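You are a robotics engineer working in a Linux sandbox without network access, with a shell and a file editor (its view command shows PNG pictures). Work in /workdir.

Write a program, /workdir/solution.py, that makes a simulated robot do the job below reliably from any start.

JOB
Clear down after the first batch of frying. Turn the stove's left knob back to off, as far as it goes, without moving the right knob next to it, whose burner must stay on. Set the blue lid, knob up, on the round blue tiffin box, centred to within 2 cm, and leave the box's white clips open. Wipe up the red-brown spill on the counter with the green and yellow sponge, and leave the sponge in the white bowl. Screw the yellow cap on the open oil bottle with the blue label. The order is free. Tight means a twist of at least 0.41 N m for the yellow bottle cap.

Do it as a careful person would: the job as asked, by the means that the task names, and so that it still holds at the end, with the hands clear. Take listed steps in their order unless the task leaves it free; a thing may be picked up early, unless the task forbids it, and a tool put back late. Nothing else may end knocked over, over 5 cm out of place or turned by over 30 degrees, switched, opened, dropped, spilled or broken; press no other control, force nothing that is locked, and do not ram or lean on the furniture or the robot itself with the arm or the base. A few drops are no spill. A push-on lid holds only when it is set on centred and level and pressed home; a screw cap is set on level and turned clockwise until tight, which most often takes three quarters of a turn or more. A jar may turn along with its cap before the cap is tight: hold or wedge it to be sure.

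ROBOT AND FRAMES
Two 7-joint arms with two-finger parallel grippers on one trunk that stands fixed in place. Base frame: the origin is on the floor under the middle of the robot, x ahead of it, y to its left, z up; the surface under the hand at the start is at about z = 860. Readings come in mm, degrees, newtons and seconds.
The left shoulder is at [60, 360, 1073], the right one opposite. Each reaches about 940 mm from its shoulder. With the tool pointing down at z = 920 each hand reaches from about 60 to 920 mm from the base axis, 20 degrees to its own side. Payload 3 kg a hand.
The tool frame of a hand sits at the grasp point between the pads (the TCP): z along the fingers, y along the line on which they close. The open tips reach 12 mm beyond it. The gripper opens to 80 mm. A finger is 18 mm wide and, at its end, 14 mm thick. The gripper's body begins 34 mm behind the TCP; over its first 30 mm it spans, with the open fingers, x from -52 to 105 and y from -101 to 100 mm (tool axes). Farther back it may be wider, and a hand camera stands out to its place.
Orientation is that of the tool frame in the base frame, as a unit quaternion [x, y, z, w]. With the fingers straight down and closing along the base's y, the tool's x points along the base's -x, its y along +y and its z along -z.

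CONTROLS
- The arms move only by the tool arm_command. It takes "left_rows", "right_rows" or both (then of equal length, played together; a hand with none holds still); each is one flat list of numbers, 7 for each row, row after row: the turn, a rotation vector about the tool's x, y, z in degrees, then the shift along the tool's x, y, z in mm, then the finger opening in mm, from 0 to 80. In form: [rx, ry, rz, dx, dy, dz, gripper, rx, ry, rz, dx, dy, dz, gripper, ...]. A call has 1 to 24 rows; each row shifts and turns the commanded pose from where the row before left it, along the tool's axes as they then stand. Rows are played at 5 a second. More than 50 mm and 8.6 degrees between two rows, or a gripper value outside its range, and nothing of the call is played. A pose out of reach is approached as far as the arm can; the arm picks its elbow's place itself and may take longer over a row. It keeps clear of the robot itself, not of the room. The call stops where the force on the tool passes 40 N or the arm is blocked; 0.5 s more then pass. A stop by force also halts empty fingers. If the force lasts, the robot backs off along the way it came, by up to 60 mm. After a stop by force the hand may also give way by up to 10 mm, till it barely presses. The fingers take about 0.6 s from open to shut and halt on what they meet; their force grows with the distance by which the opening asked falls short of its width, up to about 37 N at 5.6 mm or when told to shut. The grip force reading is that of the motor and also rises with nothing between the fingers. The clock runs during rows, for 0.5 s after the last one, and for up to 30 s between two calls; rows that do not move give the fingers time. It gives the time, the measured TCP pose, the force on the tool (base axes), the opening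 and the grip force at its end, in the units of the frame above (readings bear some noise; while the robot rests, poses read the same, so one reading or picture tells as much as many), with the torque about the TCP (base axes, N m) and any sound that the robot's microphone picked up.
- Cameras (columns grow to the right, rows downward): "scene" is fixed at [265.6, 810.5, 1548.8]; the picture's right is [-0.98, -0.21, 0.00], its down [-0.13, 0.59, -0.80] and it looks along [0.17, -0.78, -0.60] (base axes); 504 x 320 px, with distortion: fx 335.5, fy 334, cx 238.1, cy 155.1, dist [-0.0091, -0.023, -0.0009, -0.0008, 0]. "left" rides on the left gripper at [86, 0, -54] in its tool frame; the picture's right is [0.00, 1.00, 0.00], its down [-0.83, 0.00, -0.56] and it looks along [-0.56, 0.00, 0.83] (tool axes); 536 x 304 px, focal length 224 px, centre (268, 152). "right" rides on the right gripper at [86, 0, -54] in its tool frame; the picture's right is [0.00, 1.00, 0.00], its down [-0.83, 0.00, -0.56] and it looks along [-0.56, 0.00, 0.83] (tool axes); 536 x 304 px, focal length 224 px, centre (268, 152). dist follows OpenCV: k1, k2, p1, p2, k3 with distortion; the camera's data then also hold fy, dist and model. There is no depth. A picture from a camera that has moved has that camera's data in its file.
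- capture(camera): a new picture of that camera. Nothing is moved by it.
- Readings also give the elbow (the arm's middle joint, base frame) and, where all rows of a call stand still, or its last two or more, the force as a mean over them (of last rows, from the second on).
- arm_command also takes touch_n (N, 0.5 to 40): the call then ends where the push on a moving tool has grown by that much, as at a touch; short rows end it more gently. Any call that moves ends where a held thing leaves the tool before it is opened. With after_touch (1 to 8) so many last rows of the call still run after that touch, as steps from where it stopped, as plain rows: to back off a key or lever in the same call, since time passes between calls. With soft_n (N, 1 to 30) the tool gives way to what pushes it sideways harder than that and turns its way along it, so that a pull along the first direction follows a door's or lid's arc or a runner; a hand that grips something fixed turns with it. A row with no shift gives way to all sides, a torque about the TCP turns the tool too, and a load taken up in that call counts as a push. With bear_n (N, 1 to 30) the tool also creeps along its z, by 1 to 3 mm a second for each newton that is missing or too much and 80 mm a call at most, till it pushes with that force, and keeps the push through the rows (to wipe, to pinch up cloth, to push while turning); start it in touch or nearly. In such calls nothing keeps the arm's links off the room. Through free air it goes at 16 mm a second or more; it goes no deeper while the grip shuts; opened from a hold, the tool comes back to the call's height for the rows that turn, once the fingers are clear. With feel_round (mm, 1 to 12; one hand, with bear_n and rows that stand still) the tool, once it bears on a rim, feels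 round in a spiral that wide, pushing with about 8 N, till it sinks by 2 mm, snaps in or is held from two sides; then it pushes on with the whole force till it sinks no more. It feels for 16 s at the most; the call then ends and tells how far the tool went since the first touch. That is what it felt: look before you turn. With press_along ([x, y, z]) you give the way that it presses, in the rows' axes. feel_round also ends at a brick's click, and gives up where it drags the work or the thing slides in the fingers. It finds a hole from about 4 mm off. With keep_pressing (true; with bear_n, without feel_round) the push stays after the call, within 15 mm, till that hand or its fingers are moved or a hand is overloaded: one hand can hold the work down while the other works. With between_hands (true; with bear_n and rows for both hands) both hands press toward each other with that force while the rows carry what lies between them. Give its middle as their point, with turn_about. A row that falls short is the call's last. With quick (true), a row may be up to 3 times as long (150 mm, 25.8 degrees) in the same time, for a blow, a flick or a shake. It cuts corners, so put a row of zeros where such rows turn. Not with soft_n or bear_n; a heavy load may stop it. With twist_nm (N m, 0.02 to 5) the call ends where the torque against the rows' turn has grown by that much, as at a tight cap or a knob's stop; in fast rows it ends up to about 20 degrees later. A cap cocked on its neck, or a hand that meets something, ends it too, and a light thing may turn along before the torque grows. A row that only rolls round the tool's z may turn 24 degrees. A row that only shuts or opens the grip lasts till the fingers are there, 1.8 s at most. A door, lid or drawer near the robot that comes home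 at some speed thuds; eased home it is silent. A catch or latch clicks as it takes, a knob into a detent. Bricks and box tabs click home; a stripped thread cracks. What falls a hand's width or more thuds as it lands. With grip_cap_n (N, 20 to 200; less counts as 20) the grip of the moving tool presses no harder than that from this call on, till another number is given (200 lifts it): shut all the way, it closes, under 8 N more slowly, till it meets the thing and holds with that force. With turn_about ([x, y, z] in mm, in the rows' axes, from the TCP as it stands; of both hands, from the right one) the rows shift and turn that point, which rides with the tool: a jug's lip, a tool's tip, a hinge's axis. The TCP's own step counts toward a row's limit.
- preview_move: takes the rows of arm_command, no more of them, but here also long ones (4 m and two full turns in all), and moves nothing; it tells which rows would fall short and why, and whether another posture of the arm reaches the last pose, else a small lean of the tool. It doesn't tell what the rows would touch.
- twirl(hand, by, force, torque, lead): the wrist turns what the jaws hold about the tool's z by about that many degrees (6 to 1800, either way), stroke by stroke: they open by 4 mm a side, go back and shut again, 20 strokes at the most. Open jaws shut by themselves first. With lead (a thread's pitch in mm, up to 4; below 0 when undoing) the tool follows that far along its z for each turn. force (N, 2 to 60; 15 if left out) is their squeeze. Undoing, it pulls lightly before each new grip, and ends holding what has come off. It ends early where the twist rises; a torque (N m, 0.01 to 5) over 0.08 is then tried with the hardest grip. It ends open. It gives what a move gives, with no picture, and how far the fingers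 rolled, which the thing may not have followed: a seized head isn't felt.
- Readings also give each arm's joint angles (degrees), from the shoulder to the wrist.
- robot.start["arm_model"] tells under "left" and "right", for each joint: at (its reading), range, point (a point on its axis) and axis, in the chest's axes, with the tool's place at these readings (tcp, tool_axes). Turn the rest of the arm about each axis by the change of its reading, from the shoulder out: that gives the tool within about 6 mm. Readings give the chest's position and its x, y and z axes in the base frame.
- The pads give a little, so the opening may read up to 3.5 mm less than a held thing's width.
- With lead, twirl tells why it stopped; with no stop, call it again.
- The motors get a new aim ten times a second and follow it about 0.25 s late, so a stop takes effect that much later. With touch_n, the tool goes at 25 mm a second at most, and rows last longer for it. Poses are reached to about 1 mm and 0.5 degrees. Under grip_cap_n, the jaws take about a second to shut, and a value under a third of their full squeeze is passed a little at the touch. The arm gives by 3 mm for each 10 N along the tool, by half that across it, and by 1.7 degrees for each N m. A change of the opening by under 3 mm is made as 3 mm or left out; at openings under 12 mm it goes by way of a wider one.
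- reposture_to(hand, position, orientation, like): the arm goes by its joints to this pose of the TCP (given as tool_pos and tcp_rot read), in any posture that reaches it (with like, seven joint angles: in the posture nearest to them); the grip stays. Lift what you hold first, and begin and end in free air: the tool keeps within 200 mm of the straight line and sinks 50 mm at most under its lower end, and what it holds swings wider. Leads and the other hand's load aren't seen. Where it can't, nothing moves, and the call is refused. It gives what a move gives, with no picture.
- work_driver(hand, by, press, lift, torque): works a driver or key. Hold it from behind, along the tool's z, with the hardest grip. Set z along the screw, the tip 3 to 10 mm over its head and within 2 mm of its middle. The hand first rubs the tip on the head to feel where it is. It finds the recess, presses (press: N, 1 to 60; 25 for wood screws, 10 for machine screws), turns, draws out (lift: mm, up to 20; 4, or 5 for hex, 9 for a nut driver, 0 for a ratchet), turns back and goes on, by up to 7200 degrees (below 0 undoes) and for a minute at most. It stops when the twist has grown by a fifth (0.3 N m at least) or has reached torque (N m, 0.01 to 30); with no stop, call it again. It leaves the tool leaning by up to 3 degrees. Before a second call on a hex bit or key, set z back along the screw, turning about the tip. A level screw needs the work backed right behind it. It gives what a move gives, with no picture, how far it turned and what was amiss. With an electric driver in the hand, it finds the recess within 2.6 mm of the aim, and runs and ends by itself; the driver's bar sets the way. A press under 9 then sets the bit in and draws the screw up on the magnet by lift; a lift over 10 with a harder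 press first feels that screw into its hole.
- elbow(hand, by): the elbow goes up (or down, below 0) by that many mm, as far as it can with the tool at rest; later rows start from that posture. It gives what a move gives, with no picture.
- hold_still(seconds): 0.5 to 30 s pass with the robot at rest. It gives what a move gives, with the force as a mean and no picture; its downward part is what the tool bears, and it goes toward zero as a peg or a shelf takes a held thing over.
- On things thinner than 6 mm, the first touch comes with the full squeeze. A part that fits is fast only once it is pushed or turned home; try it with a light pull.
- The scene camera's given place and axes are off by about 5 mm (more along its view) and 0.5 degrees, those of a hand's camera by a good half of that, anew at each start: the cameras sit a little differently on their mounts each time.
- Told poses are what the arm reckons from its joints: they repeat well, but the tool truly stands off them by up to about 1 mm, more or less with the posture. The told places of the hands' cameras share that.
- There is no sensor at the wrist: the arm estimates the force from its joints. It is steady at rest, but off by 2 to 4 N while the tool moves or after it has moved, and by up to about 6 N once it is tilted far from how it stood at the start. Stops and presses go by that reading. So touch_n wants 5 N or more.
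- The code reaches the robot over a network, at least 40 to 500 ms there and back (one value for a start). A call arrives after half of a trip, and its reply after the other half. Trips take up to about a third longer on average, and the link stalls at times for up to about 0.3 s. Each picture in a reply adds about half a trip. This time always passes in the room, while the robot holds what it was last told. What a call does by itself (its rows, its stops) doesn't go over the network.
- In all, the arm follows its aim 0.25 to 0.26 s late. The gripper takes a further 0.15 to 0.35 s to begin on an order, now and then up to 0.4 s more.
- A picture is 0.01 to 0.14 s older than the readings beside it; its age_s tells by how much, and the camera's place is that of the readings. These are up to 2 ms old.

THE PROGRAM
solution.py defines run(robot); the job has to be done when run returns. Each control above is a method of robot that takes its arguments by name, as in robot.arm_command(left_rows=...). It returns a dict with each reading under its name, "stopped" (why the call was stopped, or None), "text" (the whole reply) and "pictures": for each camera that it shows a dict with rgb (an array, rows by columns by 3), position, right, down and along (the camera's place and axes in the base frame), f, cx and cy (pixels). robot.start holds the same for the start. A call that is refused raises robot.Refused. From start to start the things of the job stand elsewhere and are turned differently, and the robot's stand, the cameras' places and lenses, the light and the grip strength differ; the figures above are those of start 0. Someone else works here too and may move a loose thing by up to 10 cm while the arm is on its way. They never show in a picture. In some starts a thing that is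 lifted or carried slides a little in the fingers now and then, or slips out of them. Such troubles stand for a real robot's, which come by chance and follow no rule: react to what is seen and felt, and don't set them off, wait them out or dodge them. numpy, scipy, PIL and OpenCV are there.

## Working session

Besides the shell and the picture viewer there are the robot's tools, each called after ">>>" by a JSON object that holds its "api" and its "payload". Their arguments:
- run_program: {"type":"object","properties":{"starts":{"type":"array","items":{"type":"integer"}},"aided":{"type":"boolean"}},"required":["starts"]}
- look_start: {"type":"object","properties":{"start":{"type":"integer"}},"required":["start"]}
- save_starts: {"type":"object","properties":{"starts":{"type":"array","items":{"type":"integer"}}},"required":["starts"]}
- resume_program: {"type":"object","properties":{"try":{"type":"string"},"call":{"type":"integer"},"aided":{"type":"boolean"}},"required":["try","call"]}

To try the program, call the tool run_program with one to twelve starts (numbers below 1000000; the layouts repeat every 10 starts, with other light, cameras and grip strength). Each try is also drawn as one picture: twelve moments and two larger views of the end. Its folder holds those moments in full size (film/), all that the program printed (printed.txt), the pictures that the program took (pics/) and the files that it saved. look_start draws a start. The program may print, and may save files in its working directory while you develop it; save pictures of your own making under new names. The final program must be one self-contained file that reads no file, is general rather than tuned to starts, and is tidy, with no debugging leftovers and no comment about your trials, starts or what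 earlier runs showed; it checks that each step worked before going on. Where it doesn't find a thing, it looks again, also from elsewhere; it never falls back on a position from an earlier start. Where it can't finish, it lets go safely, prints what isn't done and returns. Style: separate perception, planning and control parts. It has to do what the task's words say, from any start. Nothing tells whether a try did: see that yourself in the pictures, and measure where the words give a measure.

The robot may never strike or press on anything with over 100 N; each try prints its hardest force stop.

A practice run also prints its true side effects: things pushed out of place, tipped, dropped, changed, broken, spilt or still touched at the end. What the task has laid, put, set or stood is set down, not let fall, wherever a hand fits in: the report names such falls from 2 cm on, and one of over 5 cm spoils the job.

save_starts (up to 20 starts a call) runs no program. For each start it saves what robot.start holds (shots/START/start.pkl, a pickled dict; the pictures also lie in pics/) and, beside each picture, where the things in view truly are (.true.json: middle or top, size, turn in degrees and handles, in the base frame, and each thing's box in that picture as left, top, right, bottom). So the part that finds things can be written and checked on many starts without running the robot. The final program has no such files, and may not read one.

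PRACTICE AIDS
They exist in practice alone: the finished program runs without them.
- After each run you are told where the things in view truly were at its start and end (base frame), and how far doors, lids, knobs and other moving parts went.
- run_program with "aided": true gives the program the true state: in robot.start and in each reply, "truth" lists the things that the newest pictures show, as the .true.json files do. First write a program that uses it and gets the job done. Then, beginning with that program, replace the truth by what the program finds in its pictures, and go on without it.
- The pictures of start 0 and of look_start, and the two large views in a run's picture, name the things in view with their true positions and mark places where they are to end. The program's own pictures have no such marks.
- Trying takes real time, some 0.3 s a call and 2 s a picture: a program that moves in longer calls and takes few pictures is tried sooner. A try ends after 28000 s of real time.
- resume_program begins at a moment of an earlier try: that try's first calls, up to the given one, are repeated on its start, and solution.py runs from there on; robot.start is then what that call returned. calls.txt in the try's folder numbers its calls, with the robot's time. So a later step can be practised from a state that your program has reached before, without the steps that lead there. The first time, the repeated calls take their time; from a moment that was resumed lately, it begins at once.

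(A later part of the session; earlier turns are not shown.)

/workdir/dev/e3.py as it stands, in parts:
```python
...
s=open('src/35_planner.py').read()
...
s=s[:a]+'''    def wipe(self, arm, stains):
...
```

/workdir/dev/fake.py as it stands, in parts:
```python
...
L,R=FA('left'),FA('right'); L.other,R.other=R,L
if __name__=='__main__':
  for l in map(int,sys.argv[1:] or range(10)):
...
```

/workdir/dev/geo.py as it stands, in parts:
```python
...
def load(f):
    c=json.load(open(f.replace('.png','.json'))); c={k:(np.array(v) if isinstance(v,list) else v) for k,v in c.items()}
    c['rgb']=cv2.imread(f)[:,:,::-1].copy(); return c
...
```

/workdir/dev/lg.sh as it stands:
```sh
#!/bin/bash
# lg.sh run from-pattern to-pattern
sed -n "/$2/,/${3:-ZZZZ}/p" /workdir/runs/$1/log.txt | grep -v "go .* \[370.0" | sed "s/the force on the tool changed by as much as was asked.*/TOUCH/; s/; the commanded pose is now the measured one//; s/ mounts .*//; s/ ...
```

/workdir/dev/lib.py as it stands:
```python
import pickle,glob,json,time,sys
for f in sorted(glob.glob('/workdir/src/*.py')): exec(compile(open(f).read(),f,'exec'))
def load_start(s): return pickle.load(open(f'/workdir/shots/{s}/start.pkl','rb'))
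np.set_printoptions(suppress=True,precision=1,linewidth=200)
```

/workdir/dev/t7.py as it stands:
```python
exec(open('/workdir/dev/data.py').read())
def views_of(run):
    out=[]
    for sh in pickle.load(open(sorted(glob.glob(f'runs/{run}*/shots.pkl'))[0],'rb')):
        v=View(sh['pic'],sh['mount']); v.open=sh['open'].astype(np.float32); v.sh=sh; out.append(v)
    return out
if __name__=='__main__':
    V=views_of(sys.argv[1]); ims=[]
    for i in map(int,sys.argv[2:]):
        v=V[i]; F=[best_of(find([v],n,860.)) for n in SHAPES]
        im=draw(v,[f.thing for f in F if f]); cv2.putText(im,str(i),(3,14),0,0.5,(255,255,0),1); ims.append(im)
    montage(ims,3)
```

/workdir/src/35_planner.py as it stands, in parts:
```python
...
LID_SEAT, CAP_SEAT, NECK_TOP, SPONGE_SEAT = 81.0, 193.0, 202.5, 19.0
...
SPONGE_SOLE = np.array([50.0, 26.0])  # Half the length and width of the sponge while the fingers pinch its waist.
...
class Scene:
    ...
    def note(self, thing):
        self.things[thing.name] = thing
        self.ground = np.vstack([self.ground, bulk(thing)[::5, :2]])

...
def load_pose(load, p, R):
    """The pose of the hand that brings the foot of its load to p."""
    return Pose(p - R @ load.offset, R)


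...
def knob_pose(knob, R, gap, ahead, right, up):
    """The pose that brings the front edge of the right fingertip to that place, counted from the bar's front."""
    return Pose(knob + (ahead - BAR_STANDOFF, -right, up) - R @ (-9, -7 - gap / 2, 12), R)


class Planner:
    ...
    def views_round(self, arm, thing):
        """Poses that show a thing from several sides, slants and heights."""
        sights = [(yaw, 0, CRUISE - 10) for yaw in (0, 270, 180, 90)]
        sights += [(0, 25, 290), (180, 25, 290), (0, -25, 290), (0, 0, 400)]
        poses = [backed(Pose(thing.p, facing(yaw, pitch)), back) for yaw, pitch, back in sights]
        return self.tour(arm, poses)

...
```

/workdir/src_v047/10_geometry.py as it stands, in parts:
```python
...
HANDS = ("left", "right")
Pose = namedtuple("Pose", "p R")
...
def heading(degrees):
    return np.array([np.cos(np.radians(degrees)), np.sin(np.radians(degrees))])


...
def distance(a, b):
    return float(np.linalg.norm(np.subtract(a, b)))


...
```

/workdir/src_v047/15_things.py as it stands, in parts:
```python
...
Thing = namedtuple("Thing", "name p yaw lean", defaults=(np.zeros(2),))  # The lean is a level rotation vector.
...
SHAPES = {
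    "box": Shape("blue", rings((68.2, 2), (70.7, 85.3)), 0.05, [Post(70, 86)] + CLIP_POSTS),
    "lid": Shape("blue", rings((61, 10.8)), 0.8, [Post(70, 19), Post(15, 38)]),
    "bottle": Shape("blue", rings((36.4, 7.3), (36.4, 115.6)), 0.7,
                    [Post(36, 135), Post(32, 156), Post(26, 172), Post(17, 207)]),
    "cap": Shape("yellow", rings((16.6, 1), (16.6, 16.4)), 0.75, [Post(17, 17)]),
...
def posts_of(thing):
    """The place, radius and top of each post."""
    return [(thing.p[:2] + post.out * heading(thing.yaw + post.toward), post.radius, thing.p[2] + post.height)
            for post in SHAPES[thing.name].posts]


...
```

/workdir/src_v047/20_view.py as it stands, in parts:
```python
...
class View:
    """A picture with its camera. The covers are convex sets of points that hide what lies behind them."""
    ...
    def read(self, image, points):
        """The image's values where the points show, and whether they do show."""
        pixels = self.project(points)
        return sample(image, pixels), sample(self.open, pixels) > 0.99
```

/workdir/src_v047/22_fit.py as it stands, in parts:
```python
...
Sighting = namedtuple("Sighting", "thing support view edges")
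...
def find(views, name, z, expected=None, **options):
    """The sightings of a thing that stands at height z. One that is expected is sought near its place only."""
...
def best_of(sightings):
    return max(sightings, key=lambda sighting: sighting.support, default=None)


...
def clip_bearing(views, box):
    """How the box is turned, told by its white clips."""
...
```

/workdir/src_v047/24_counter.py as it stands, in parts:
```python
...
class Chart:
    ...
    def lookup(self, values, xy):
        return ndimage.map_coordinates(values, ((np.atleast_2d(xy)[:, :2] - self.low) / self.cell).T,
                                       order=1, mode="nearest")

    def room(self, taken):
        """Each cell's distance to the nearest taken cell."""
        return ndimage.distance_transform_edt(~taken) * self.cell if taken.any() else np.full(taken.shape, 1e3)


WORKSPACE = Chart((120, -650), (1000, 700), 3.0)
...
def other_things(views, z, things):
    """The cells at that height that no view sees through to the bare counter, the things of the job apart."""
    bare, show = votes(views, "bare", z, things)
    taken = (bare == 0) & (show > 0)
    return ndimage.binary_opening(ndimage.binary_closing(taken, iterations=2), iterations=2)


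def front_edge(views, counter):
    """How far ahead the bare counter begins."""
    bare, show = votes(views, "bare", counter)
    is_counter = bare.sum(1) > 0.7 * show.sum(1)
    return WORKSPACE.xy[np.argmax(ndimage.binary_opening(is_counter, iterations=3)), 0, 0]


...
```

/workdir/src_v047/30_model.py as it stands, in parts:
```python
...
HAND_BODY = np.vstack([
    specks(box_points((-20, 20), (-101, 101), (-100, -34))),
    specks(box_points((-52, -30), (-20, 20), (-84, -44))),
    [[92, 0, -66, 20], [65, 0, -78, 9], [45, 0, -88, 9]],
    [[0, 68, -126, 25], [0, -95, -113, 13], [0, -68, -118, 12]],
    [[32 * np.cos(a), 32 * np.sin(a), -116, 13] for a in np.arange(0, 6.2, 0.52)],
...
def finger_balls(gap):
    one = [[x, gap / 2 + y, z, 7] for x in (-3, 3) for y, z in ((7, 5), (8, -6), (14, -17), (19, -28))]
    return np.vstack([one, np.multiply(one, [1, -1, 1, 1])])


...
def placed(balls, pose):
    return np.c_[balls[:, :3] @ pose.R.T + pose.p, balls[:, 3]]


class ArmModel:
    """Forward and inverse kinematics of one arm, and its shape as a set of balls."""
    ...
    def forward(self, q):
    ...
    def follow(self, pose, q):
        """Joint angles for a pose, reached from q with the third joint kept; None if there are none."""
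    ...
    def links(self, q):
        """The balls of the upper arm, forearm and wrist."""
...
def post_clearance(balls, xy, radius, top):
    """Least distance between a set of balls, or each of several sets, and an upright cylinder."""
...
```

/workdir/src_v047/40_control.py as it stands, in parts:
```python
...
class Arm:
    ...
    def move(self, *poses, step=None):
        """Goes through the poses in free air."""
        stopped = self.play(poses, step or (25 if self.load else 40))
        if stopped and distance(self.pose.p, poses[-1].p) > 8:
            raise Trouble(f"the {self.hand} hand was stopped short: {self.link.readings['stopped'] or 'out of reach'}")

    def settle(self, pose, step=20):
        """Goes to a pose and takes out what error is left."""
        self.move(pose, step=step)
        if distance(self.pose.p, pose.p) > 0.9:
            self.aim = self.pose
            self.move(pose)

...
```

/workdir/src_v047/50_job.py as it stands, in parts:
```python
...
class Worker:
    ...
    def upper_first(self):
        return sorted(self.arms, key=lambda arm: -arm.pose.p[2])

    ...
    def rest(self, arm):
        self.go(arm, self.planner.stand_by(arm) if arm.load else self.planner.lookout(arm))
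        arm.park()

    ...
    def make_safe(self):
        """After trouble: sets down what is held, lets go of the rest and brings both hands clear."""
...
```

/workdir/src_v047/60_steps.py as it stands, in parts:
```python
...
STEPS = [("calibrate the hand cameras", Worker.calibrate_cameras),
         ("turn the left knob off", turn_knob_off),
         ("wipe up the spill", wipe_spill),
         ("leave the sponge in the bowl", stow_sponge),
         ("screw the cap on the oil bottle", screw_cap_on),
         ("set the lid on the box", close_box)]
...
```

```bash
cd /workdir; cat dev/data.py | head -30; cat > dev/mock.py <<'E'
import sys,pickle,glob,time,io,contextlib as _c
exec(''.join(open(f).read() for f in sorted(glob.glob('/workdir/src/*.py'))))
START=pickle.load(open('/workdir/shots/0/start.pkl','rb'))
def rooms(off):
    run={0:'037_start310',50:'037_start305',100:'037_start303'}[off]
    V=[View(sh['pic'],sh['mount']) for sh in pickle.load(open(f'/workdir/runs/{run}/shots.pkl','rb'))[:2]]
    for v,sh in zip(V,pickle.load(open(f'/workdir/runs/{run}/shots.pkl','rb'))[:2]): v.open=sh['open'].astype(np.float32)
    things=[f.thing for n in SHAPES if (f:=best_of(find(V,n,860.)))]
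    things=[t._replace(yaw=clip_bearing(V,t)) if t.name=='box' else t for t in things]
    on=WORKSPACE.xy[...,0]>front_edge(V,860.)+20
    return WORKSPACE.room(other_things(V,860.,things)|~on),WORKSPACE.room(other_things(V,945.,things)&on)
try: ROOMS=pickle.load(open('/workdir/dev/rooms.pk','rb'))
except FileNotFoundError: ROOMS={o:rooms(o) for o in (0,50,100)}; pickle.dump(ROOMS,open('/workdir/dev/rooms.pk','wb'))
RANGES={'bottle':((290,500),(-280,-90)),'sponge':((260,420),(-80,110)),'bowl':((300,450),(-490,-260)),'lid':((300,480),(130,350)),'box':((420,780),(100,410))}
def layout(seed):
    rng=np.random.default_rng(seed); off=int(rng.choice([0,50,100])); T={'cap':Thing('cap',np.array([320.,-130+off,860]),0.)}
    spill=np.array([498.,-21+off])
    for n,(xr,yr) in RANGES.items():
        while True:
            t=Thing(n,np.array([rng.uniform(*xr),rng.uniform(*yr)+off,860.]),rng.uniform(0,360) if n in('sponge','box') else 0.)
            posts=posts_of(t)
            if any(distance(a[0],b[0])-a[1]-b[1]<18 for a in posts for o in T.values() for b in posts_of(o)): continue
            if any(distance(a[0],spill)-a[1]<(45 if a[1]>25 else 20) for a in posts): continue
            if any(WORKSPACE.lookup(ROOMS[off][0],a[0])[0]<a[1]-(25 if n in('bowl','box','lid') else 15) for a in posts[:1]): continue
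            T[n]=t; break
    return off,T,spill
WIDTH={'lid':27,'cap':31,'sponge':31,'bottle':68}
class Robot:
    class Refused(Exception): pass
    def __init__(s,T):
        s.start={k:v for k,v in START.items()}; s.r=dict(s.start,stopped=None,text='fingers rolled: 400 rose to the torque'); s.T=T
        s.M={h:ArmModel(START,h) for h in HANDS}; s.q={h:s.M[h].rest.copy() for h in HANDS}; s.held={h:None for h in HANDS}; s.worst=(1e9,); s.n=0; s.short=0
        for h in HANDS: s.publish(h)
        s.start=dict(s.r); s.aim={h:s.M[h].forward(s.q[h])[0] for h in HANDS}
    def publish(s,h):
        p=s.M[h].forward(s.q[h])[0]; s.r.update({f'{h}_tool_pos':p.p,f'{h}_tcp_rot':Rotation.from_matrix(p.R).as_quat(),f'{h}_joint angles':s.q[h].copy()})
    def check(s,h,q,how):
        p=s.M[h].forward(q)[0]; balls=np.vstack([placed(np.vstack([HAND_BODY,finger_balls(s.r[f'{h}_finger_gap'])]),p),s.M[h].links(q)])
        for n,t in s.T.items():
            if n in s.held.values() or n in s.gone or distance(t.p[:2],p.p[:2])<(110 if n=='bottle' and abs(p.R[2,2])<.3 else 45) and how=='rows': continue
            c=min(post_clearance(balls,*post) for post in posts_of(t))
            if c<s.worst[0]: s.worst=(round(float(c)),n,h,how,s.step)
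    def arm_command(s,left_rows=None,right_rows=None,**o):
        h='left' if left_rows else 'right'; s.n+=1
        for row in np.reshape(left_rows or right_rows,(-1,7)):
            a=s.aim[h]; a=Pose(a.p+a.R@row[3:6],a.R@Rotation.from_rotvec(row[:3],degrees=True).as_matrix())
            q=s.M[h].follow(a,s.q[h])
            for d in (5,-5,12,-12):
                if q is None: q=s.M[h].follow(a,s.q[h]+d*np.eye(7)[2])
            if q is None: s.short+=1; s.aim[h]=s.M[h].forward(s.q[h])[0]; break
            s.q[h],s.aim[h]=q,a; g=row[6]
            if g<33 and not s.held[h]: s.held[h]=min(WIDTH,key=lambda n:distance(s.T[n].p[:2],a.p[:2]) if n not in s.held.values() else 1e9)
            if g>40: s.held[h]=None
            s.r[f'{h}_finger_gap']=WIDTH[s.held[h]] if s.held[h] else g; s.r[f'{h}_finger_force']=20 if s.held[h] else 0
            s.check(h,q,'rows')
        s.publish(h); return dict(s.r)
    def reposture_to(s,hand,position,orientation,like):
        for q in np.linspace(s.q[hand],like,12): s.check(hand,q,'travel')
        s.q[hand]=np.array(like); s.aim[hand]=s.M[hand].forward(s.q[hand])[0]; s.publish(hand); s.n+=1; return dict(s.r)
    def twirl(s,**o): s.gone.add('cap'); return dict(s.r)
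G=globals()
def mock(seed):
    off,T,spill=layout(seed); robot=Robot(T); robot.gone=set(); robot.step=''; T0={n:t.p[:2].round().tolist()+[round(t.yaw)] for n,t in T.items()}; notes=[]
    Arm.view=lambda s,**k:None
    def recognise(s,views,wanted=(),**k):
        out={}
        for n in wanted:
            if n in s.scene.done_with or any(a.load and a.load.name==n for a in s.arms): continue
            s.scene.note(T[n]._replace(p=T[n].p.copy())); out[n]=Sighting(T[n],1,None,None)
        return out
    Worker.recognise=recognise
    def survey(s):
        for a in s.upper_first(): s.rest(a)
        s.recognise([],SHAPES); s.scene.bare_room,s.scene.clutter_room=ROOMS[off]; return [None,None]
    Worker.survey=survey
    def let_go(s,arm):
        n=arm.load.name; LET_GO(s,arm); T[n]=s.scene.things[n]; notes.append(f'{arm.hand[0]}:{n}')
        if n=='sponge' and distance(T[n].p[:2],T['bowl'].p[:2])<30: robot.gone.add(n)
    Worker.let_go=let_go
    Worker.check_load=lambda s,a:True
    Worker.lower=lambda s,a,p:(a.settle(p),0)[1]
    full=np.array([spill+r*heading(a)*(27,38) for a in range(0,360,12) for r in (.3,.6,.8,1)]); left=[full]
    def rub2(arm,over,dabs,laps,lowest):
        RUB(arm,over,dabs,laps,lowest)
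        for d in list(dabs)+list(laps):
            c=d.p+d.R@arm.load.offset; left[0]=left[0][(SPONGE_SOLE-np.abs((left[0]-c[:2])@d.R[:2,:2])).min(-1)<0]
    G.update(filling=lambda *a:1,find_spill=lambda *a:spill,find_stains=lambda *a:np.repeat(left[0],12,0),rub=rub2,lies_in_bowl=lambda v,b:'sponge' in robot.gone,
      find_left_knob=lambda *a:np.array([944,5+off,906.]),bar_angle=lambda *a:120,inspect_lid=lambda *a:None,
      sweep_bar=lambda arm,k,R,a:(arm.move(*(knob_pose(k,R,arm.opening,*p) for p in ((-14,0,0),(4,-14,10),(4,16,-3),(-14,15,0)))),True)[1],
      seat_cap=lambda w,arm,b:arm.settle(load_pose(arm.load,b.p+CAP_SEAT*Z,arm.aim.R)))
    w=Worker(robot); t=time.time(); log=[]
    w.survey(); cal=[len(w.planner.views_round(a,min((T['lid'],T['bowl']),key=lambda t:distance(t.p,a.model.shoulder)))) for a in w.arms]
    for what,step in STEPS[1:]:
        robot.step=what.split()[0]
        for k in range(2):
            try: step(w); break
            except Trouble as e: log.append(f'{robot.step}: {e}'); w.make_safe()
        else: log.append('FAILED '+robot.step)
    print(seed,'FAIL' if any('FAILED' in l for l in log) else 'ok','cal',cal,'worst',robot.worst,'short',robot.short,'left',len(left[0]),' '.join(notes),'%.0fs'%(time.time()-t),*(['\n     ',log,'\n     ',off,T0] if log else []),flush=True)
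LET_GO,RUB=Worker.let_go,rub
if __name__=='__main__':
    for seed in (range(int(sys.argv[1]),int(sys.argv[2])) if sys.argv[1]!='-' else map(int,sys.argv[2:])): mock(seed)
E
export OMP_NUM_THREADS=1; timeout 500 python dev/mock.py 0 3
```

```text
exec(open('/workdir/dev/lib.py').read())
NAMES={'lid':'tiffin lid','box':'blue tiffin box','bottle':'blue oil bottle','cap':'yellow bottle cap','sponge':'sponge','bowl':'cereal bowl'}
def truth_thing(name,truth):
    for t in truth or []:
        if t['name']==NAMES[name] and 'centre' in t:
            c=np.array(t['centre'])
            if name=='sponge':
                k=np.array(t['corners'])[:,:2]; e,f=k[1]-k[0],k[2]-k[1]
                return Thing(name,at(c,c[2]-16),bearing(e if np.linalg.norm(e)>np.linalg.norm(f) else f))
            return Thing(name,at(c,t['foot_top_z'][0]),0.)
def fingers(pose,gap):
    one=np.array([[x,gap/2+y,z] for x in(-10,10) for y,z in((0,13),(15,13),(0,-12),(30,-34),(5,-34))])
    return [c@pose.R.T+pose.p for c in (one,one*[1,-1,1])]
def shot_view(sh,mount=np.zeros(6)):
    st,h=sh['state'],sh['cam']; pose=Pose(np.array(st[h+'_tool_pos']),Rotation.from_quat(st[h+'_tcp_rot']).as_matrix())
    return View(sh['pic'],mount,fingers(pose,st[h+'_finger_gap']))
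def draw(view,things,col=(255,0,255),s=1):
    im=cv2.resize((255*(view.rgb/255.)**.75).astype(np.uint8),None,fx=s,fy=s,interpolation=cv2.INTER_CUBIC)
    e=cv2.resize(view.open,None,fx=s,fy=s); im[(e<.5)&ndimage.binary_dilation(e>.5)]=(255,0,0)
    for t in things:
        for u in view.project(set_out(outline(view,t),t)): 
            u=((u+.5)*s-.5).round().astype(int)
            if 0<=u[0]<im.shape[1] and 0<=u[1]<im.shape[0]: im[u[1]:u[1]+2,u[0]:u[0]+2]=col
    return im
def montage(ims,cols,out='dev/a.png'):
    ims=list(ims)
    while len(ims)%cols: ims.append(ims[0]*0)
    cv2.imwrite(out,np.vstack([np.hstack(ims[i:i+cols]) for i in range(0,len(ims),cols)])[:,:,::-1])
0 ok cal [7, 7] worst (15, 'cap', 'left', 'rows', 'screw') short 0 left 0 l:sponge r:sponge l:cap l:lid 62s
1 ok cal [8, 7] worst (5, 'box', 'right', 'rows', 'wipe') short 0 left 0 r:sponge l:lid 11s
2 ok cal [7, 7] worst (13, 'cap', 'right', 'rows', 'wipe') short 0 left 0 r:sponge l:lid 12s
```

```bash
cd /workdir; export OMP_NUM_THREADS=1; (python dev/mock.py 3 50 > dev/o1.txt 2>&1 &) ; (python dev/mock.py 50 100 > dev/o2.txt 2>&1 &); sleep 570; cat dev/o1.txt dev/o2.txt | wc -l
```

```text
78
```

```bash
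cd /workdir; sleep 570; cat dev/o1.txt dev/o2.txt | wc -l
```

```text
152
```

```bash
cd /workdir; sleep 400; cat dev/o1.txt dev/o2.txt | sed "s/'//g" | cut -c1-260; pgrep -f mock.py
```

```text
3 ok cal [7, 7] worst (15, bottle, right, rows, screw) short 0 left 0 r:sponge l:lid 18s
4 FAIL cal [8, 7] worst (22, bottle, right, rows, screw) short 12 left 120 r:sponge 19s 
      [wipe: stains are left on the counter, wipe: stains are left on the counter, FAILED wipe, screw: the right hand was stopped short: out of reach, screw: the right hand was stopped short: out of reach, FAILED screw, set: the right hand was stopped short: o
      100 {cap: [320.0, -30.0, 0], bottle: [397.0, 5.0, 0], sponge: [273.0, 135.0, 136], bowl: [420.0, -350.0, 0], lid: [457.0, 350.0, 0], box: [745.0, 348.0, 155]}
5 FAIL cal [7, 7] worst (14, sponge, left, rows, leave) short 0 left 0 l:sponge r:sponge l:lid 13s 
      [turn: the left hand has no clear way there, turn: the left hand has no clear way there, FAILED turn] 
      100 {cap: [320.0, -30.0, 0], bottle: [460.0, -82.0, 0], sponge: [420.0, 144.0, 84], bowl: [359.0, -277.0, 0], lid: [400.0, 290.0, 0], box: [737.0, 220.0, 245]}
6 FAIL cal [7, 7] worst (27, bottle, left, rows, screw) short 12 left 0 r:sponge 47s 
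      [turn: the left hand has no clear way there, turn: the left hand has no clear way there, FAILED turn, screw: the left hand was stopped short: out of reach, screw: the left hand was stopped short: out of reach, FAILED screw, set: the left hand was stopped
      50 {cap: [320.0, -80.0, 0], bottle: [362.0, -160.0, 0], sponge: [320.0, 158.0, 228], bowl: [401.0, -364.0, 0], lid: [309.0, 367.0, 0], box: [703.0, 165.0, 75]}
7 FAIL cal [7, 7] worst (-20, sponge, left, rows, leave) short 0 left 0 l:sponge r:sponge l:lid 11s 
      [turn: the left hand has no clear way there, turn: the left hand has no clear way there, FAILED turn] 
      100 {cap: [320.0, -30.0, 0], bottle: [478.0, -33.0, 0], sponge: [335.0, 78.0, 100], bowl: [338.0, -288.0, 0], lid: [391.0, 352.0, 0], box: [776.0, 267.0, 58]}
8 ok cal [7, 7] worst (28, bottle, right, rows, leave) short 0 left 0 l:sponge r:sponge l:lid 19s
9 ok cal [8, 7] worst (13, box, left, rows, turn) short 0 left 0 l:sponge r:sponge l:lid 11s
10 ok cal [8, 8] worst (12, box, left, rows, turn) short 0 left 0 l:sponge r:sponge l:lid 12s
11 ok cal [7, 7] worst (16, sponge, left, rows, leave) short 0 left 0 l:sponge r:sponge l:cap l:lid 26s
12 ok cal [8, 7] worst (17, bottle, right, rows, wipe) short 0 left 0 r:sponge l:lid 10s
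13 ok cal [7, 7] worst (-11, sponge, left, rows, leave) short 0 left 0 l:sponge r:sponge l:lid 14s
14 ok cal [7, 7] worst (26, bottle, right, rows, leave) short 0 left 0 l:sponge r:sponge l:lid 14s
15 ok cal [8, 8] worst (2, sponge, left, rows, leave) short 0 left 0 l:sponge r:sponge l:lid 14s
16 FAIL cal [7, 7] worst (29, bottle, left, rows, screw) short 0 left 0 r:sponge l:cap l:lid 27s 
      [turn: the left hand has no clear way there, turn: the left hand has no clear way there, FAILED turn] 
      50 {cap: [320.0, -80.0, 0], bottle: [380.0, -212.0, 0], sponge: [316.0, 88.0, 8], bowl: [399.0, -402.0, 0], lid: [371.0, 241.0, 0], box: [764.0, 243.0, 202]}
17 ok cal [7, 7] worst (25, bottle, right, rows, leave) short 0 left 0 r:sponge l:cap l:lid 56s
18 ok cal [7, 7] worst (-18, box, left, rows, turn) short 0 left 0 r:sponge l:sponge r:sponge l:lid 17s
19 ok cal [7, 7] worst (27, bottle, right, rows, leave) short 0 left 0 l:sponge r:sponge l:lid 13s
20 ok cal [7, 7] worst (14, cap, left, rows, screw) short 0 left 0 r:sponge l:cap l:lid 40s
21 ok cal [8, 8] worst (7, box, left, rows, wipe) short 0 left 0 l:sponge r:sponge l:lid 18s
22 ok cal [7, 7] worst (13, cap, left, rows, screw) short 0 left 0 r:sponge l:cap l:lid 41s
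23 ok cal [7, 7] worst (29, bottle, right, rows, screw) short 0 left 0 r:sponge l:lid 10s
24 FAIL cal [8, 7] worst (7, bottle, right, rows, screw) short 0 left 0 l:sponge r:sponge l:lid 18s 
      [turn: the left hand has no clear way there, turn: the left hand has no clear way there, FAILED turn] 
      50 {cap: [320.0, -80.0, 0], bottle: [396.0, -123.0, 0], sponge: [351.0, 136.0, 31], bowl: [411.0, -251.0, 0], lid: [428.0, 270.0, 0], box: [759.0, 160.0, 289]}
25 ok cal [7, 7] worst (11, box, left, rows, turn) short 0 left 0 r:sponge l:cap l:lid 49s
26 ok cal [8, 7] worst (15, cap, left, rows, screw) short 0 left 0 l:sponge r:sponge l:cap l:lid 44s
27 FAIL cal [8, 7] worst (20, cap, left, rows, screw) short 0 left 0 r:sponge l:cap l:lid 47s 
      [turn: the left hand has no clear way there, turn: the left hand has no clear way there, FAILED turn] 
      0 {cap: [320.0, -130.0, 0], bottle: [356.0, -257.0, 0], sponge: [312.0, 97.0, 284], bowl: [361.0, -448.0, 0], lid: [455.0, 330.0, 0], box: [744.0, 113.0, 308]}
28 ok cal [8, 7] worst (11, bottle, left, rows, wipe) short 0 left 0 l:sponge r:sponge l:lid 14s
29 FAIL cal [7, 8] worst (-20, sponge, left, rows, leave) short 12 left 0 l:sponge r:sponge 22s 
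      [screw: the left hand was stopped short: out of reach, screw: the left hand was stopped short: out of reach, FAILED screw, set: the left hand was stopped short: out of reach, set: the left hand was stopped short: out of reach, FAILED set] 
      100 {cap: [320.0, -30.0, 0], bottle: [396.0, -81.0, 0], sponge: [323.0, 92.0, 8], bowl: [336.0, -209.0, 0], lid: [411.0, 446.0, 0], box: [723.0, 331.0, 10]}
30 FAIL cal [7, 7] worst (29, bottle, right, rows, screw) short 0 left 0 r:sponge l:lid 12s 
      [turn: the left hand has no clear way there, turn: the left hand has no clear way there, FAILED turn] 
      0 {cap: [320.0, -130.0, 0], bottle: [380.0, -262.0, 0], sponge: [355.0, 69.0, 312], bowl: [349.0, -465.0, 0], lid: [372.0, 260.0, 0], box: [738.0, 148.0, 215]}
31 FAIL cal [7, 7] worst (10, bottle, left, rows, screw) short 12 left 0 l:sponge r:sponge 35s 
      [screw: the left hand was stopped short: out of reach, screw: the left hand was stopped short: out of reach, FAILED screw, set: the left hand was stopped short: out of reach, set: the left hand was stopped short: out of reach, FAILED set] 
      50 {cap: [320.0, -80.0, 0], bottle: [389.0, -101.0, 0], sponge: [417.0, 104.0, 76], bowl: [364.0, -416.0, 0], lid: [351.0, 246.0, 0], box: [427.0, 411.0, 323]}
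32 ok cal [8, 8] worst (16, box, left, rows, turn) short 0 left 0 l:sponge r:sponge l:lid 19s
33 FAIL cal [7, 7] worst (-20, sponge, left, rows, leave) short 0 left 15 l:sponge l:sponge r:sponge l:lid 33s 
      [wipe: stains are left on the counter, wipe: stains are left on the counter, FAILED wipe] 
      100 {cap: [320.0, -30.0, 0], bottle: [409.0, -7.0, 0], sponge: [301.0, 132.0, 129], bowl: [413.0, -265.0, 0], lid: [336.0, 344.0, 0], box: [543.0, 205.0, 278]}
34 FAIL cal [8, 7] worst (-9, sponge, left, rows, leave) short 0 left 0 l:sponge r:sponge l:lid 14s 
      [turn: the left hand has no clear way there, turn: the left hand has no clear way there, FAILED turn] 
      0 {cap: [320.0, -130.0, 0], bottle: [473.0, -234.0, 0], sponge: [364.0, 12.0, 284], bowl: [414.0, -449.0, 0], lid: [456.0, 350.0, 0], box: [748.0, 136.0, 140]}
35 FAIL cal [7, 7] worst (6, bottle, left, rows, wipe) short 11 left 0 l:sponge r:sponge 30s 
      [screw: the left hand was stopped short: out of reach, screw: the left hand was stopped short: out of reach, FAILED screw, set: the left hand was stopped short: out of reach, set: the left hand was stopped short: out of reach, FAILED set] 
      0 {cap: [320.0, -130.0, 0], bottle: [386.0, -102.0, 0], sponge: [333.0, 93.0, 292], bowl: [436.0, -303.0, 0], lid: [329.0, 345.0, 0], box: [567.0, 203.0, 308]}
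36 ok cal [7, 7] worst (-6, sponge, left, rows, leave) short 0 left 0 l:sponge r:sponge l:lid 10s
37 ok cal [7, 8] worst (29, bottle, right, rows, screw) short 0 left 0 r:sponge l:lid 12s
38 ok cal [8, 7] worst (6, bottle, left, rows, wipe) short 0 left 0 l:sponge r:sponge l:lid 12s
39 ok cal [8, 7] worst (24, bottle, right, rows, screw) short 0 left 0 r:sponge l:cap l:lid 24s
40 ok cal [7, 7] worst (8, bottle, left, rows, wipe) short 0 left 0 l:sponge l:sponge r:sponge l:lid 17s
41 ok cal [7, 7] worst (22, bottle, right, rows, screw) short 0 left 0 r:sponge l:lid 9s
42 ok cal [7, 7] worst (-2, box, left, rows, turn) short 0 left 0 r:sponge l:lid 13s
43 ok cal [7, 7] worst (15, cap, left, rows, screw) short 0 left 0 r:sponge l:cap l:lid 31s
44 FAIL cal [7, 7] worst (14, bottle, left, rows, screw) short 12 left 0 r:sponge 23s 
      [screw: the left hand was stopped short: out of reach, screw: the left hand was stopped short: out of reach, FAILED screw, set: the left hand was stopped short: out of reach, set: the left hand was stopped short: out of reach, FAILED set] 
      100 {cap: [320.0, -30.0, 0], bottle: [344.0, -103.0, 0], sponge: [415.0, 51.0, 309], bowl: [324.0, -312.0, 0], lid: [422.0, 366.0, 0], box: [764.0, 328.0, 338]}
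45 ok cal [7, 8] worst (6, bottle, left, rows, screw) short 0 left 0 l:sponge r:sponge l:cap l:lid 21s
46 ok cal [7, 7] worst (22, bottle, left, rows, screw) short 0 left 0 r:sponge l:cap l:lid 33s
47 ok cal [8, 7] worst (9, lid, left, rows, wipe) short 0 left 0 l:sponge r:sponge l:lid 15s
48 ok cal [8, 7] worst (22, bottle, right, rows, screw) short 0 left 0 l:sponge r:sponge l:lid 14s
49 FAIL cal [8, 7] worst (0, sponge, left, rows, leave) short 0 left 0 l:sponge r:sponge l:lid 14s 
      [turn: the left hand has no clear way there, turn: the left hand has no clear way there, FAILED turn] 
      0 {cap: [320.0, -130.0, 0], bottle: [415.0, -206.0, 0], sponge: [360.0, 45.0, 5], bowl: [376.0, -464.0, 0], lid: [461.0, 268.0, 0], box: [625.0, 106.0, 51]}
50 ok cal [7, 7] worst (-4, sponge, right, rows, wipe) short 0 left 0 r:sponge l:sponge r:sponge l:cap l:lid 19s
51 FAIL cal [8, 7] worst (22, bottle, left, rows, screw) short 0 left 0 r:sponge l:cap l:lid 60s 
      [turn: the left hand has no clear way there, turn: the left hand has no clear way there, FAILED turn] 
      50 {cap: [320.0, -80.0, 0], bottle: [354.0, -182.0, 0], sponge: [296.0, 119.0, 78], bowl: [363.0, -327.0, 0], lid: [464.0, 354.0, 0], box: [777.0, 216.0, 148]}
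52 FAIL cal [7, 7] worst (10, lid, left, rows, wipe) short 0 left 0 l:sponge r:sponge l:lid 16s 
      [turn: the left hand has no clear way there, turn: the left hand has no clear way there, FAILED turn] 
      100 {cap: [320.0, -30.0, 0], bottle: [411.0, -81.0, 0], sponge: [411.0, 190.0, 171], bowl: [318.0, -372.0, 0], lid: [388.0, 320.0, 0], box: [695.0, 222.0, 179]}
53 ok cal [7, 7] worst (22, bottle, right, rows, screw) short 0 left 0 l:sponge r:sponge l:lid 14s
54 FAIL cal [8, 7] worst (23, sponge, right, rows, screw) short 0 left 120 l:lid 12s 
      [wipe: the right hand has no clear grasp on the sponge, wipe: the right hand has no clear grasp on the sponge, FAILED wipe, leave: the right hand has no clear grasp on the sponge, leave: the right hand has no clear grasp on the sponge, FAILED leave] 
      0 {cap: [320.0, -130.0, 0], bottle: [399.0, -265.0, 0], sponge: [352.0, -64.0, 164], bowl: [400.0, -460.0, 0], lid: [467.0, 335.0, 0], box: [460.0, 108.0, 104]}
55 ok cal [7, 7] worst (20, bottle, right, rows, leave) short 0 left 0 l:sponge r:sponge l:lid 19s
56 ok cal [8, 7] worst (-1, sponge, left, rows, leave) short 0 left 0 l:sponge r:sponge l:lid 11s
57 FAIL cal [8, 7] worst (12, box, right, rows, wipe) short 0 left 0 r:sponge l:cap l:lid 61s 
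      [turn: the left hand has no clear way there, turn: the left hand has no clear way there, FAILED turn] 
      0 {cap: [320.0, -130.0, 0], bottle: [361.0, -205.0, 0], sponge: [285.0, 2.0, 261], bowl: [344.0, -412.0, 0], lid: [334.0, 236.0, 0], box: [652.0, 122.0, 90]}
58 ok cal [7, 8] worst (5, sponge, left, rows, leave) short 0 left 0 l:sponge r:sponge l:lid 17s
59 FAIL cal [8, 7] worst (27, bottle, right, rows, screw) short 0 left 0 r:sponge l:lid 13s 
      [turn: the left hand has no clear way there, turn: the left hand has no clear way there, FAILED turn] 
      100 {cap: [320.0, -30.0, 0], bottle: [463.0, -158.0, 0], sponge: [410.0, 101.0, 254], bowl: [316.0, -274.0, 0], lid: [445.0, 253.0, 0], box: [777.0, 206.0, 106]}
60 FAIL cal [8, 8] worst (24, bottle, right, rows, screw) short 0 left 120 l:cap l:lid 41s 
      [turn: the left hand has no clear way there, turn: the left hand has no clear way there, FAILED turn, wipe: the right hand has no clear grasp on the sponge, wipe: the right hand has no clear grasp on the sponge, FAILED wipe, leave: the right hand has no 
      0 {cap: [320.0, -130.0, 0], bottle: [296.0, -270.0, 0], sponge: [418.0, 84.0, 198], bowl: [445.0, -262.0, 0], lid: [371.0, 200.0, 0], box: [664.0, 106.0, 204]}
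61 ok cal [7, 7] worst (28, bottle, right, rows, leave) short 0 left 0 l:sponge r:sponge l:lid 11s
62 FAIL cal [8, 7] worst (12, bottle, left, rows, wipe) short 0 left 0 l:sponge r:sponge l:lid 12s 
      [turn: the left hand has no clear way there, turn: the left hand has no clear way there, FAILED turn] 
      50 {cap: [320.0, -80.0, 0], bottle: [447.0, -82.0, 0], sponge: [306.0, 102.0, 333], bowl: [377.0, -239.0, 0], lid: [449.0, 232.0, 0], box: [718.0, 157.0, 77]}
63 ok cal [8, 8] worst (16, bottle, right, rows, wipe) short 0 left 0 r:sponge l:lid 10s
64 ok cal [7, 7] worst (16, box, right, rows, wipe) short 0 left 0 r:sponge l:lid 18s
65 FAIL cal [8, 8] worst (21, bottle, right, rows, leave) short 0 left 0 l:sponge r:sponge l:lid 17s 
      [turn: the left hand has no clear way there, turn: the left hand has no clear way there, FAILED turn] 
      0 {cap: [320.0, -130.0, 0], bottle: [399.0, -209.0, 0], sponge: [297.0, 99.0, 214], bowl: [342.0, -480.0, 0], lid: [470.0, 239.0, 0], box: [697.0, 109.0, 65]}
66 ok cal [7, 7] worst (31, bottle, right, rows, screw) short 0 left 0 r:sponge l:lid 12s
67 ok cal [7, 7] worst (22, bottle, left, rows, screw) short 0 left 0 l:sponge r:sponge l:cap l:lid 59s
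68 ok cal [7, 7] worst (26, bottle, left, rows, wipe) short 0 left 0 l:sponge r:sponge l:lid 22s
69 FAIL cal [8, 7] worst (-12, sponge, left, rows, leave) short 0 left 0 l:sponge r:sponge l:cap l:lid 66s 
      [turn: the left hand has no clear way there, turn: the left hand has no clear way there, FAILED turn] 
      0 {cap: [320.0, -130.0, 0], bottle: [401.0, -116.0, 0], sponge: [378.0, 11.0, 294], bowl: [382.0, -389.0, 0], lid: [442.0, 285.0, 0], box: [684.0, 121.0, 7]}
70 ok cal [7, 7] worst (23, bottle, right, rows, screw) short 0 left 0 l:sponge r:sponge l:lid 17s
71 FAIL cal [8, 7] worst (5, bottle, left, rows, screw) short 0 left 120 l:cap l:lid 17s 
      [wipe: the left hand has no clear grasp on the sponge, wipe: the left hand has no clear grasp on the sponge, FAILED wipe, leave: the right hand has no clear grasp on the sponge, leave: the right hand has no clear grasp on the sponge, FAILED leave] 
      100 {cap: [320.0, -30.0, 0], bottle: [401.0, -35.0, 0], sponge: [362.0, 59.0, 16], bowl: [378.0, -344.0, 0], lid: [407.0, 239.0, 0], box: [711.0, 317.0, 113]}
72 ok cal [7, 7] worst (21, bottle, right, rows, screw) short 0 left 0 r:sponge l:cap l:lid 46s
73 ok cal [7, 7] worst (2, box, left, rows, turn) short 0 left 0 r:sponge l:cap l:lid 65s
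74 ok cal [7, 8] worst (19, bottle, left, rows, screw) short 0 left 0 l:sponge r:sponge l:cap l:lid 36s
75 FAIL cal [7, 7] worst (-8, box, left, rows, turn) short 6 left 0 l:sponge r:sponge l:lid 36s 
      [set: the left hand was stopped short: out of reach, set: the left hand was stopped short: out of reach, FAILED set] 
      50 {cap: [320.0, -80.0, 0], bottle: [434.0, -53.0, 0], sponge: [380.0, 146.0, 341], bowl: [430.0, -437.0, 0], lid: [374.0, 361.0, 0], box: [774.0, 213.0, 126]}
76 ok cal [7, 8] worst (15, box, left, rows, wipe) short 0 left 0 l:sponge r:sponge l:lid 12s
77 ok cal [7, 8] worst (24, bottle, right, rows, wipe) short 0 left 0 r:sponge l:lid 15s
78 ok cal [7, 7] worst (-1, sponge, left, rows, leave) short 0 left 0 l:sponge r:sponge l:lid 9s
79 ok cal [7, 7] worst (19, cap, left, rows, screw) short 0 left 0 r:sponge l:cap l:lid 45s
80 ok cal [8, 7] worst (20, bottle, right, rows, screw) short 0 left 0 r:sponge l:cap l:lid 29s
81 ok cal [8, 8] worst (-20, sponge, left, rows, leave) short 0 left 0 l:sponge r:sponge l:lid 11s
82 ok cal [7, 7] worst (25, box, left, rows, turn) short 0 left 0 l:sponge r:sponge l:lid 19s
83 FAIL cal [7, 7] worst (28, bottle, left, rows, screw) short 12 left 0 r:sponge 35s 
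      [screw: the left hand was stopped short: out of reach, screw: the left hand was stopped short: out of reach, FAILED screw, set: the left hand was stopped short: out of reach, set: the left hand was stopped short: out of reach, FAILED set] 
      100 {cap: [320.0, -30.0, 0], bottle: [355.0, -115.0, 0], sponge: [300.0, 189.0, 147], bowl: [356.0, -253.0, 0], lid: [388.0, 354.0, 0], box: [670.0, 324.0, 191]}
84 ok cal [7, 7] worst (9, bottle, left, rows, wipe) short 0 left 0 l:sponge r:sponge l:lid 8s
85 ok cal [7, 8] worst (-8, bottle, right, rows, wipe) short 0 left 0 l:sponge r:sponge l:lid 12s
86 FAIL cal [8, 7] worst (28, box, left, rows, turn) short 12 left 0 l:sponge r:sponge 25s 
      [screw: the left hand was stopped short: out of reach, screw: the left hand was stopped short: out of reach, FAILED screw, set: the left hand was stopped short: out of reach, set: the left hand was stopped short: out of reach, FAILED set] 
      100 {cap: [320.0, -30.0, 0], bottle: [368.0, -110.0, 0], sponge: [387.0, 202.0, 47], bowl: [361.0, -311.0, 0], lid: [473.0, 367.0, 0], box: [687.0, 317.0, 343]}
87 FAIL cal [8, 7] worst (22, bottle, right, rows, screw) short 0 left 0 r:sponge l:lid 7s 
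      [turn: the left hand has no clear way there, turn: the left hand has no clear way there, FAILED turn] 
      50 {cap: [320.0, -80.0, 0], bottle: [455.0, -197.0, 0], sponge: [337.0, 51.0, 68], bowl: [381.0, -325.0, 0], lid: [432.0, 246.0, 0], box: [753.0, 151.0, 17]}
88 ok cal [7, 7] worst (-11, sponge, left, rows, leave) short 0 left 0 l:sponge r:sponge l:lid 11s
89 ok cal [8, 7] worst (19, bottle, left, rows, wipe) short 0 left 0 l:sponge r:sponge l:lid 9s
90 ok cal [7, 7] worst (10, sponge, left, rows, leave) short 0 left 0 l:sponge r:sponge l:lid 15s
91 ok cal [7, 8] worst (-13, sponge, left, rows, wipe) short 0 left 0 l:sponge l:sponge r:sponge l:lid 13s
92 ok cal [7, 7] worst (21, bottle, right, rows, leave) short 0 left 0 r:sponge l:cap l:lid 54s
93 ok cal [8, 8] worst (7, box, left, rows, turn) short 0 left 0 l:sponge r:sponge l:lid 14s
94 ok cal [8, 8] worst (14, bottle, left, rows, wipe) short 0 left 0 l:sponge r:sponge l:lid 9s
95 ok cal [8, 7] worst (25, bottle, right, rows, screw) short 0 left 0 l:sponge r:sponge l:lid 8s
96 ok cal [8, 7] worst (-20, sponge, left, rows, leave) short 0 left 0 l:sponge r:sponge l:cap l:lid 11s
97 ok cal [7, 7] worst (-13, sponge, left, rows, leave) short 0 left 0 l:sponge r:sponge l:cap l:lid 51s
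98 ok cal [7, 7] worst (9, cap, right, rows, wipe) short 0 left 0 r:sponge l:lid 16s
99 ok cal [7, 7] worst (7, box, left, rows, turn) short 0 left 0 l:sponge r:sponge l:lid 18s
```

```bash
cd /workdir; cat dev/knob_opt.py | head -40; W=200 dev/lg.sh 037_start302 "= turn the left" "= wipe" | cut -c1-190 | head -40; python - <<'E'
from PIL import Image
import glob
ims=[]
for r,k in (('047_start402','04'),('047_start407','04'),('047_start403','04'),('047_start404','04')):
    f=sorted(glob.glob(f'runs/{r}/film/{k}*'))[0]; print(f); ims.append(Image.open(f).convert('RGB').resize((640,406)))
M=Image.new('RGB',(1280,812))
for i,im in enumerate(ims): M.paste(im,((i%2)*640,(i//2)*406))
M.save('dev/b.png')
E
python dev/t7.py 037_start302 19 20 21 22 23 24
```

```text
exec(open('dev/lib.py').read())
st=load_start(0); M=ArmModel(st,'left')
print(M.forward(M.rest)[0].p, M.posture(Pose(np.array([500.8,137.7,1220.9]),facing())))
K=np.array([923,5,906.]); edge=np.array([9,47,12.])
res=[]
t=time.time()
for yaw,pitch,roll,sw in itertools.product((-8,-4,0,5,10),(36,40,45,50,58),(165,180,195),(-40,-20,0,20,40)):
    R=facing(yaw,pitch,roll)
    cl=[];ok=True
    for l,u in ((9,-19),(17,3)):
        P=Pose(K+[0,l,u]-R@edge,R); q=M.posture(P,sw)
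        if q is None: ok=False;break
        B=M.body(q); L=M.links(q)
        far=B[B[:,0]<860]
        cl.append([post_clearance(B,(626,216),70,946),post_clearance(B,(568,132),70,946),post_clearance(B,(700,150),70,946),post_clearance(B,(760,180),70,946),(L[:,2]-L[:,3]).min(),(B[:,2]-B[:,3]).min()-860,944-(B[:,0]+B[:,3])[B[:,2]<945].max(),q[3]])
    if ok: res.append((yaw,pitch,roll,sw,*np.min(cl,0),*q))
print(time.time()-t,len(res))
res=np.array(res); res=res[(res[:,9]>6)&(res[:,10]>6)]
for r in res[np.argsort(-res[:,6])][:14]: print(r.round().astype(int))
print()
for r in res[(res[:,0]==0)&(res[:,2]==180)]: print(r.round().astype(int))
===== turn the left knob off after call 36
37 shot 17 left
38 shot 18 right
   note box [762.1,282,861.1] 27 
   note lid [455.4,271.7,861.1] 0 
   note bottle [435.6,-73.3,861.1] 0 
   note cap [319.4,-32.9,861.1] 0 
   note sponge [387,56.7,861.1] 62 
   note bowl [346,-337.7,861.1] 0 
   go left merit 28 [690,200,1126.1] yaw 0 tilt 25 [15,4,0,112,-10,38,21]
39 t67 repos l n0  [690,200,1126.4] gap 80.1 0.1 F [-1,5,2] q [11,4,3,112,-10,39,22] 
40 shot 19 left
   go left merit 28 [690,40,1126.1] yaw 0 tilt 25 [28,15,0,97,-16,46,38]
41 t68 repos l n0  [690.3,39.5,1126.4] gap 80.1 0.0 F [1,2,1] q [27,15,1,97,-16,46,38] 
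42 shot 20 left
   match_panel (0.69,array([940.        ,104.        ,909.13757829]))
   match_panel (0.68,array([944.        ,104.        ,907.13757829]))
   go left merit 10 [908.3,112.5,907] yaw 0 tilt 42 [31,26,-15,92,-17,22,33]
43 t72 repos l n0  [809,117.5,1105.6] gap 80.1 0.0 F [-1,1,1] q [30,26,-14,92,-17,22,33] 
44 t74 l n1 {'grip_cap_n': 200.0} [809.2,117.8,1105.6] gap 35.3 0.1 F [1,2,4] q [30,26,-14,92,-18,22,34] 
45 t75 l n6  [809.2,118.7,970] gap 35.3 0.1 F [1,3,4] q [33,37,-19,96,-21,8,42] 
46 shot 21 left
   match_panel (0.69,array([944.        ,104.5       ,907.13757829]))
   bar_angle 30.0
47 t80 l n9  [890.1,129.8,909.6] gap 35.3 0.0 F [0,2,2] q [23,56,-11,71,-16,13,34] 
48 t81 l n1  [890.7,128.3,909.7] gap 35.3 0.0 F [-1,2,0] q [22,56,-11,71,-16,13,34] 
49 t86 l n24 {'touch_n': 6.0} [903.7,128.5,909.4] gap 35.3 0.1 F [-0,2,-0] q [21,59,-9,65,-15,15,33] stopped in row 24 (left hand): TOUCH
50 t88 l n2  [899.1,129,910.1] gap 35.3 0.1 F [0,2,0] q [22,58,-11,68,-16,14,34] 
51 t89 l n3  [899,143.2,919.9] gap 35.3 0.1 F [0,1,1] q [21,56,-10,70,-16,14,32] 
52 t90 l n5 {'touch_n': 10} [907.2,143.2,920.4] gap 35.3 0.1 F [-1,3,1] q [20,58,-9,66,-15,15,31] 
53 t94 l n12 {'touch_n': 18} [907.2,115,919.6] gap 35.3 0.1 F [0,3,2] q [22,60,-10,62,-15,18,33] 
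54 t98 l n22 {'touch_n': 14} [905.1,113.4,908.9] gap 35.3 0.4 F [-2,3,4] q [22,61,-10,63,-15,16,33] stopped in row 20 (left hand): TOUCH
55 t101 l n12  [888.8,107.8,920] gap 35.3 0.0 F [-0,0,2] q [25,56,-12,69,-16,15,36] 
56 t103 l n7  [811.1,119.6,971] gap 35.3 0.0 F [-1,3,-0] q [33,37,-19,95,-20,9,41] 
57 shot 22 left
   match_panel (0.69,array([944.        ,104.5       ,907.13757829]))
   bar_angle 120.0
===== wipe up the spill after call 57
runs/047_start402/film/04_97s.png
runs/047_start407/film/04_94s.png
runs/047_start403/film/04_92s.png
runs/047_start404/film/04_87s.png
```

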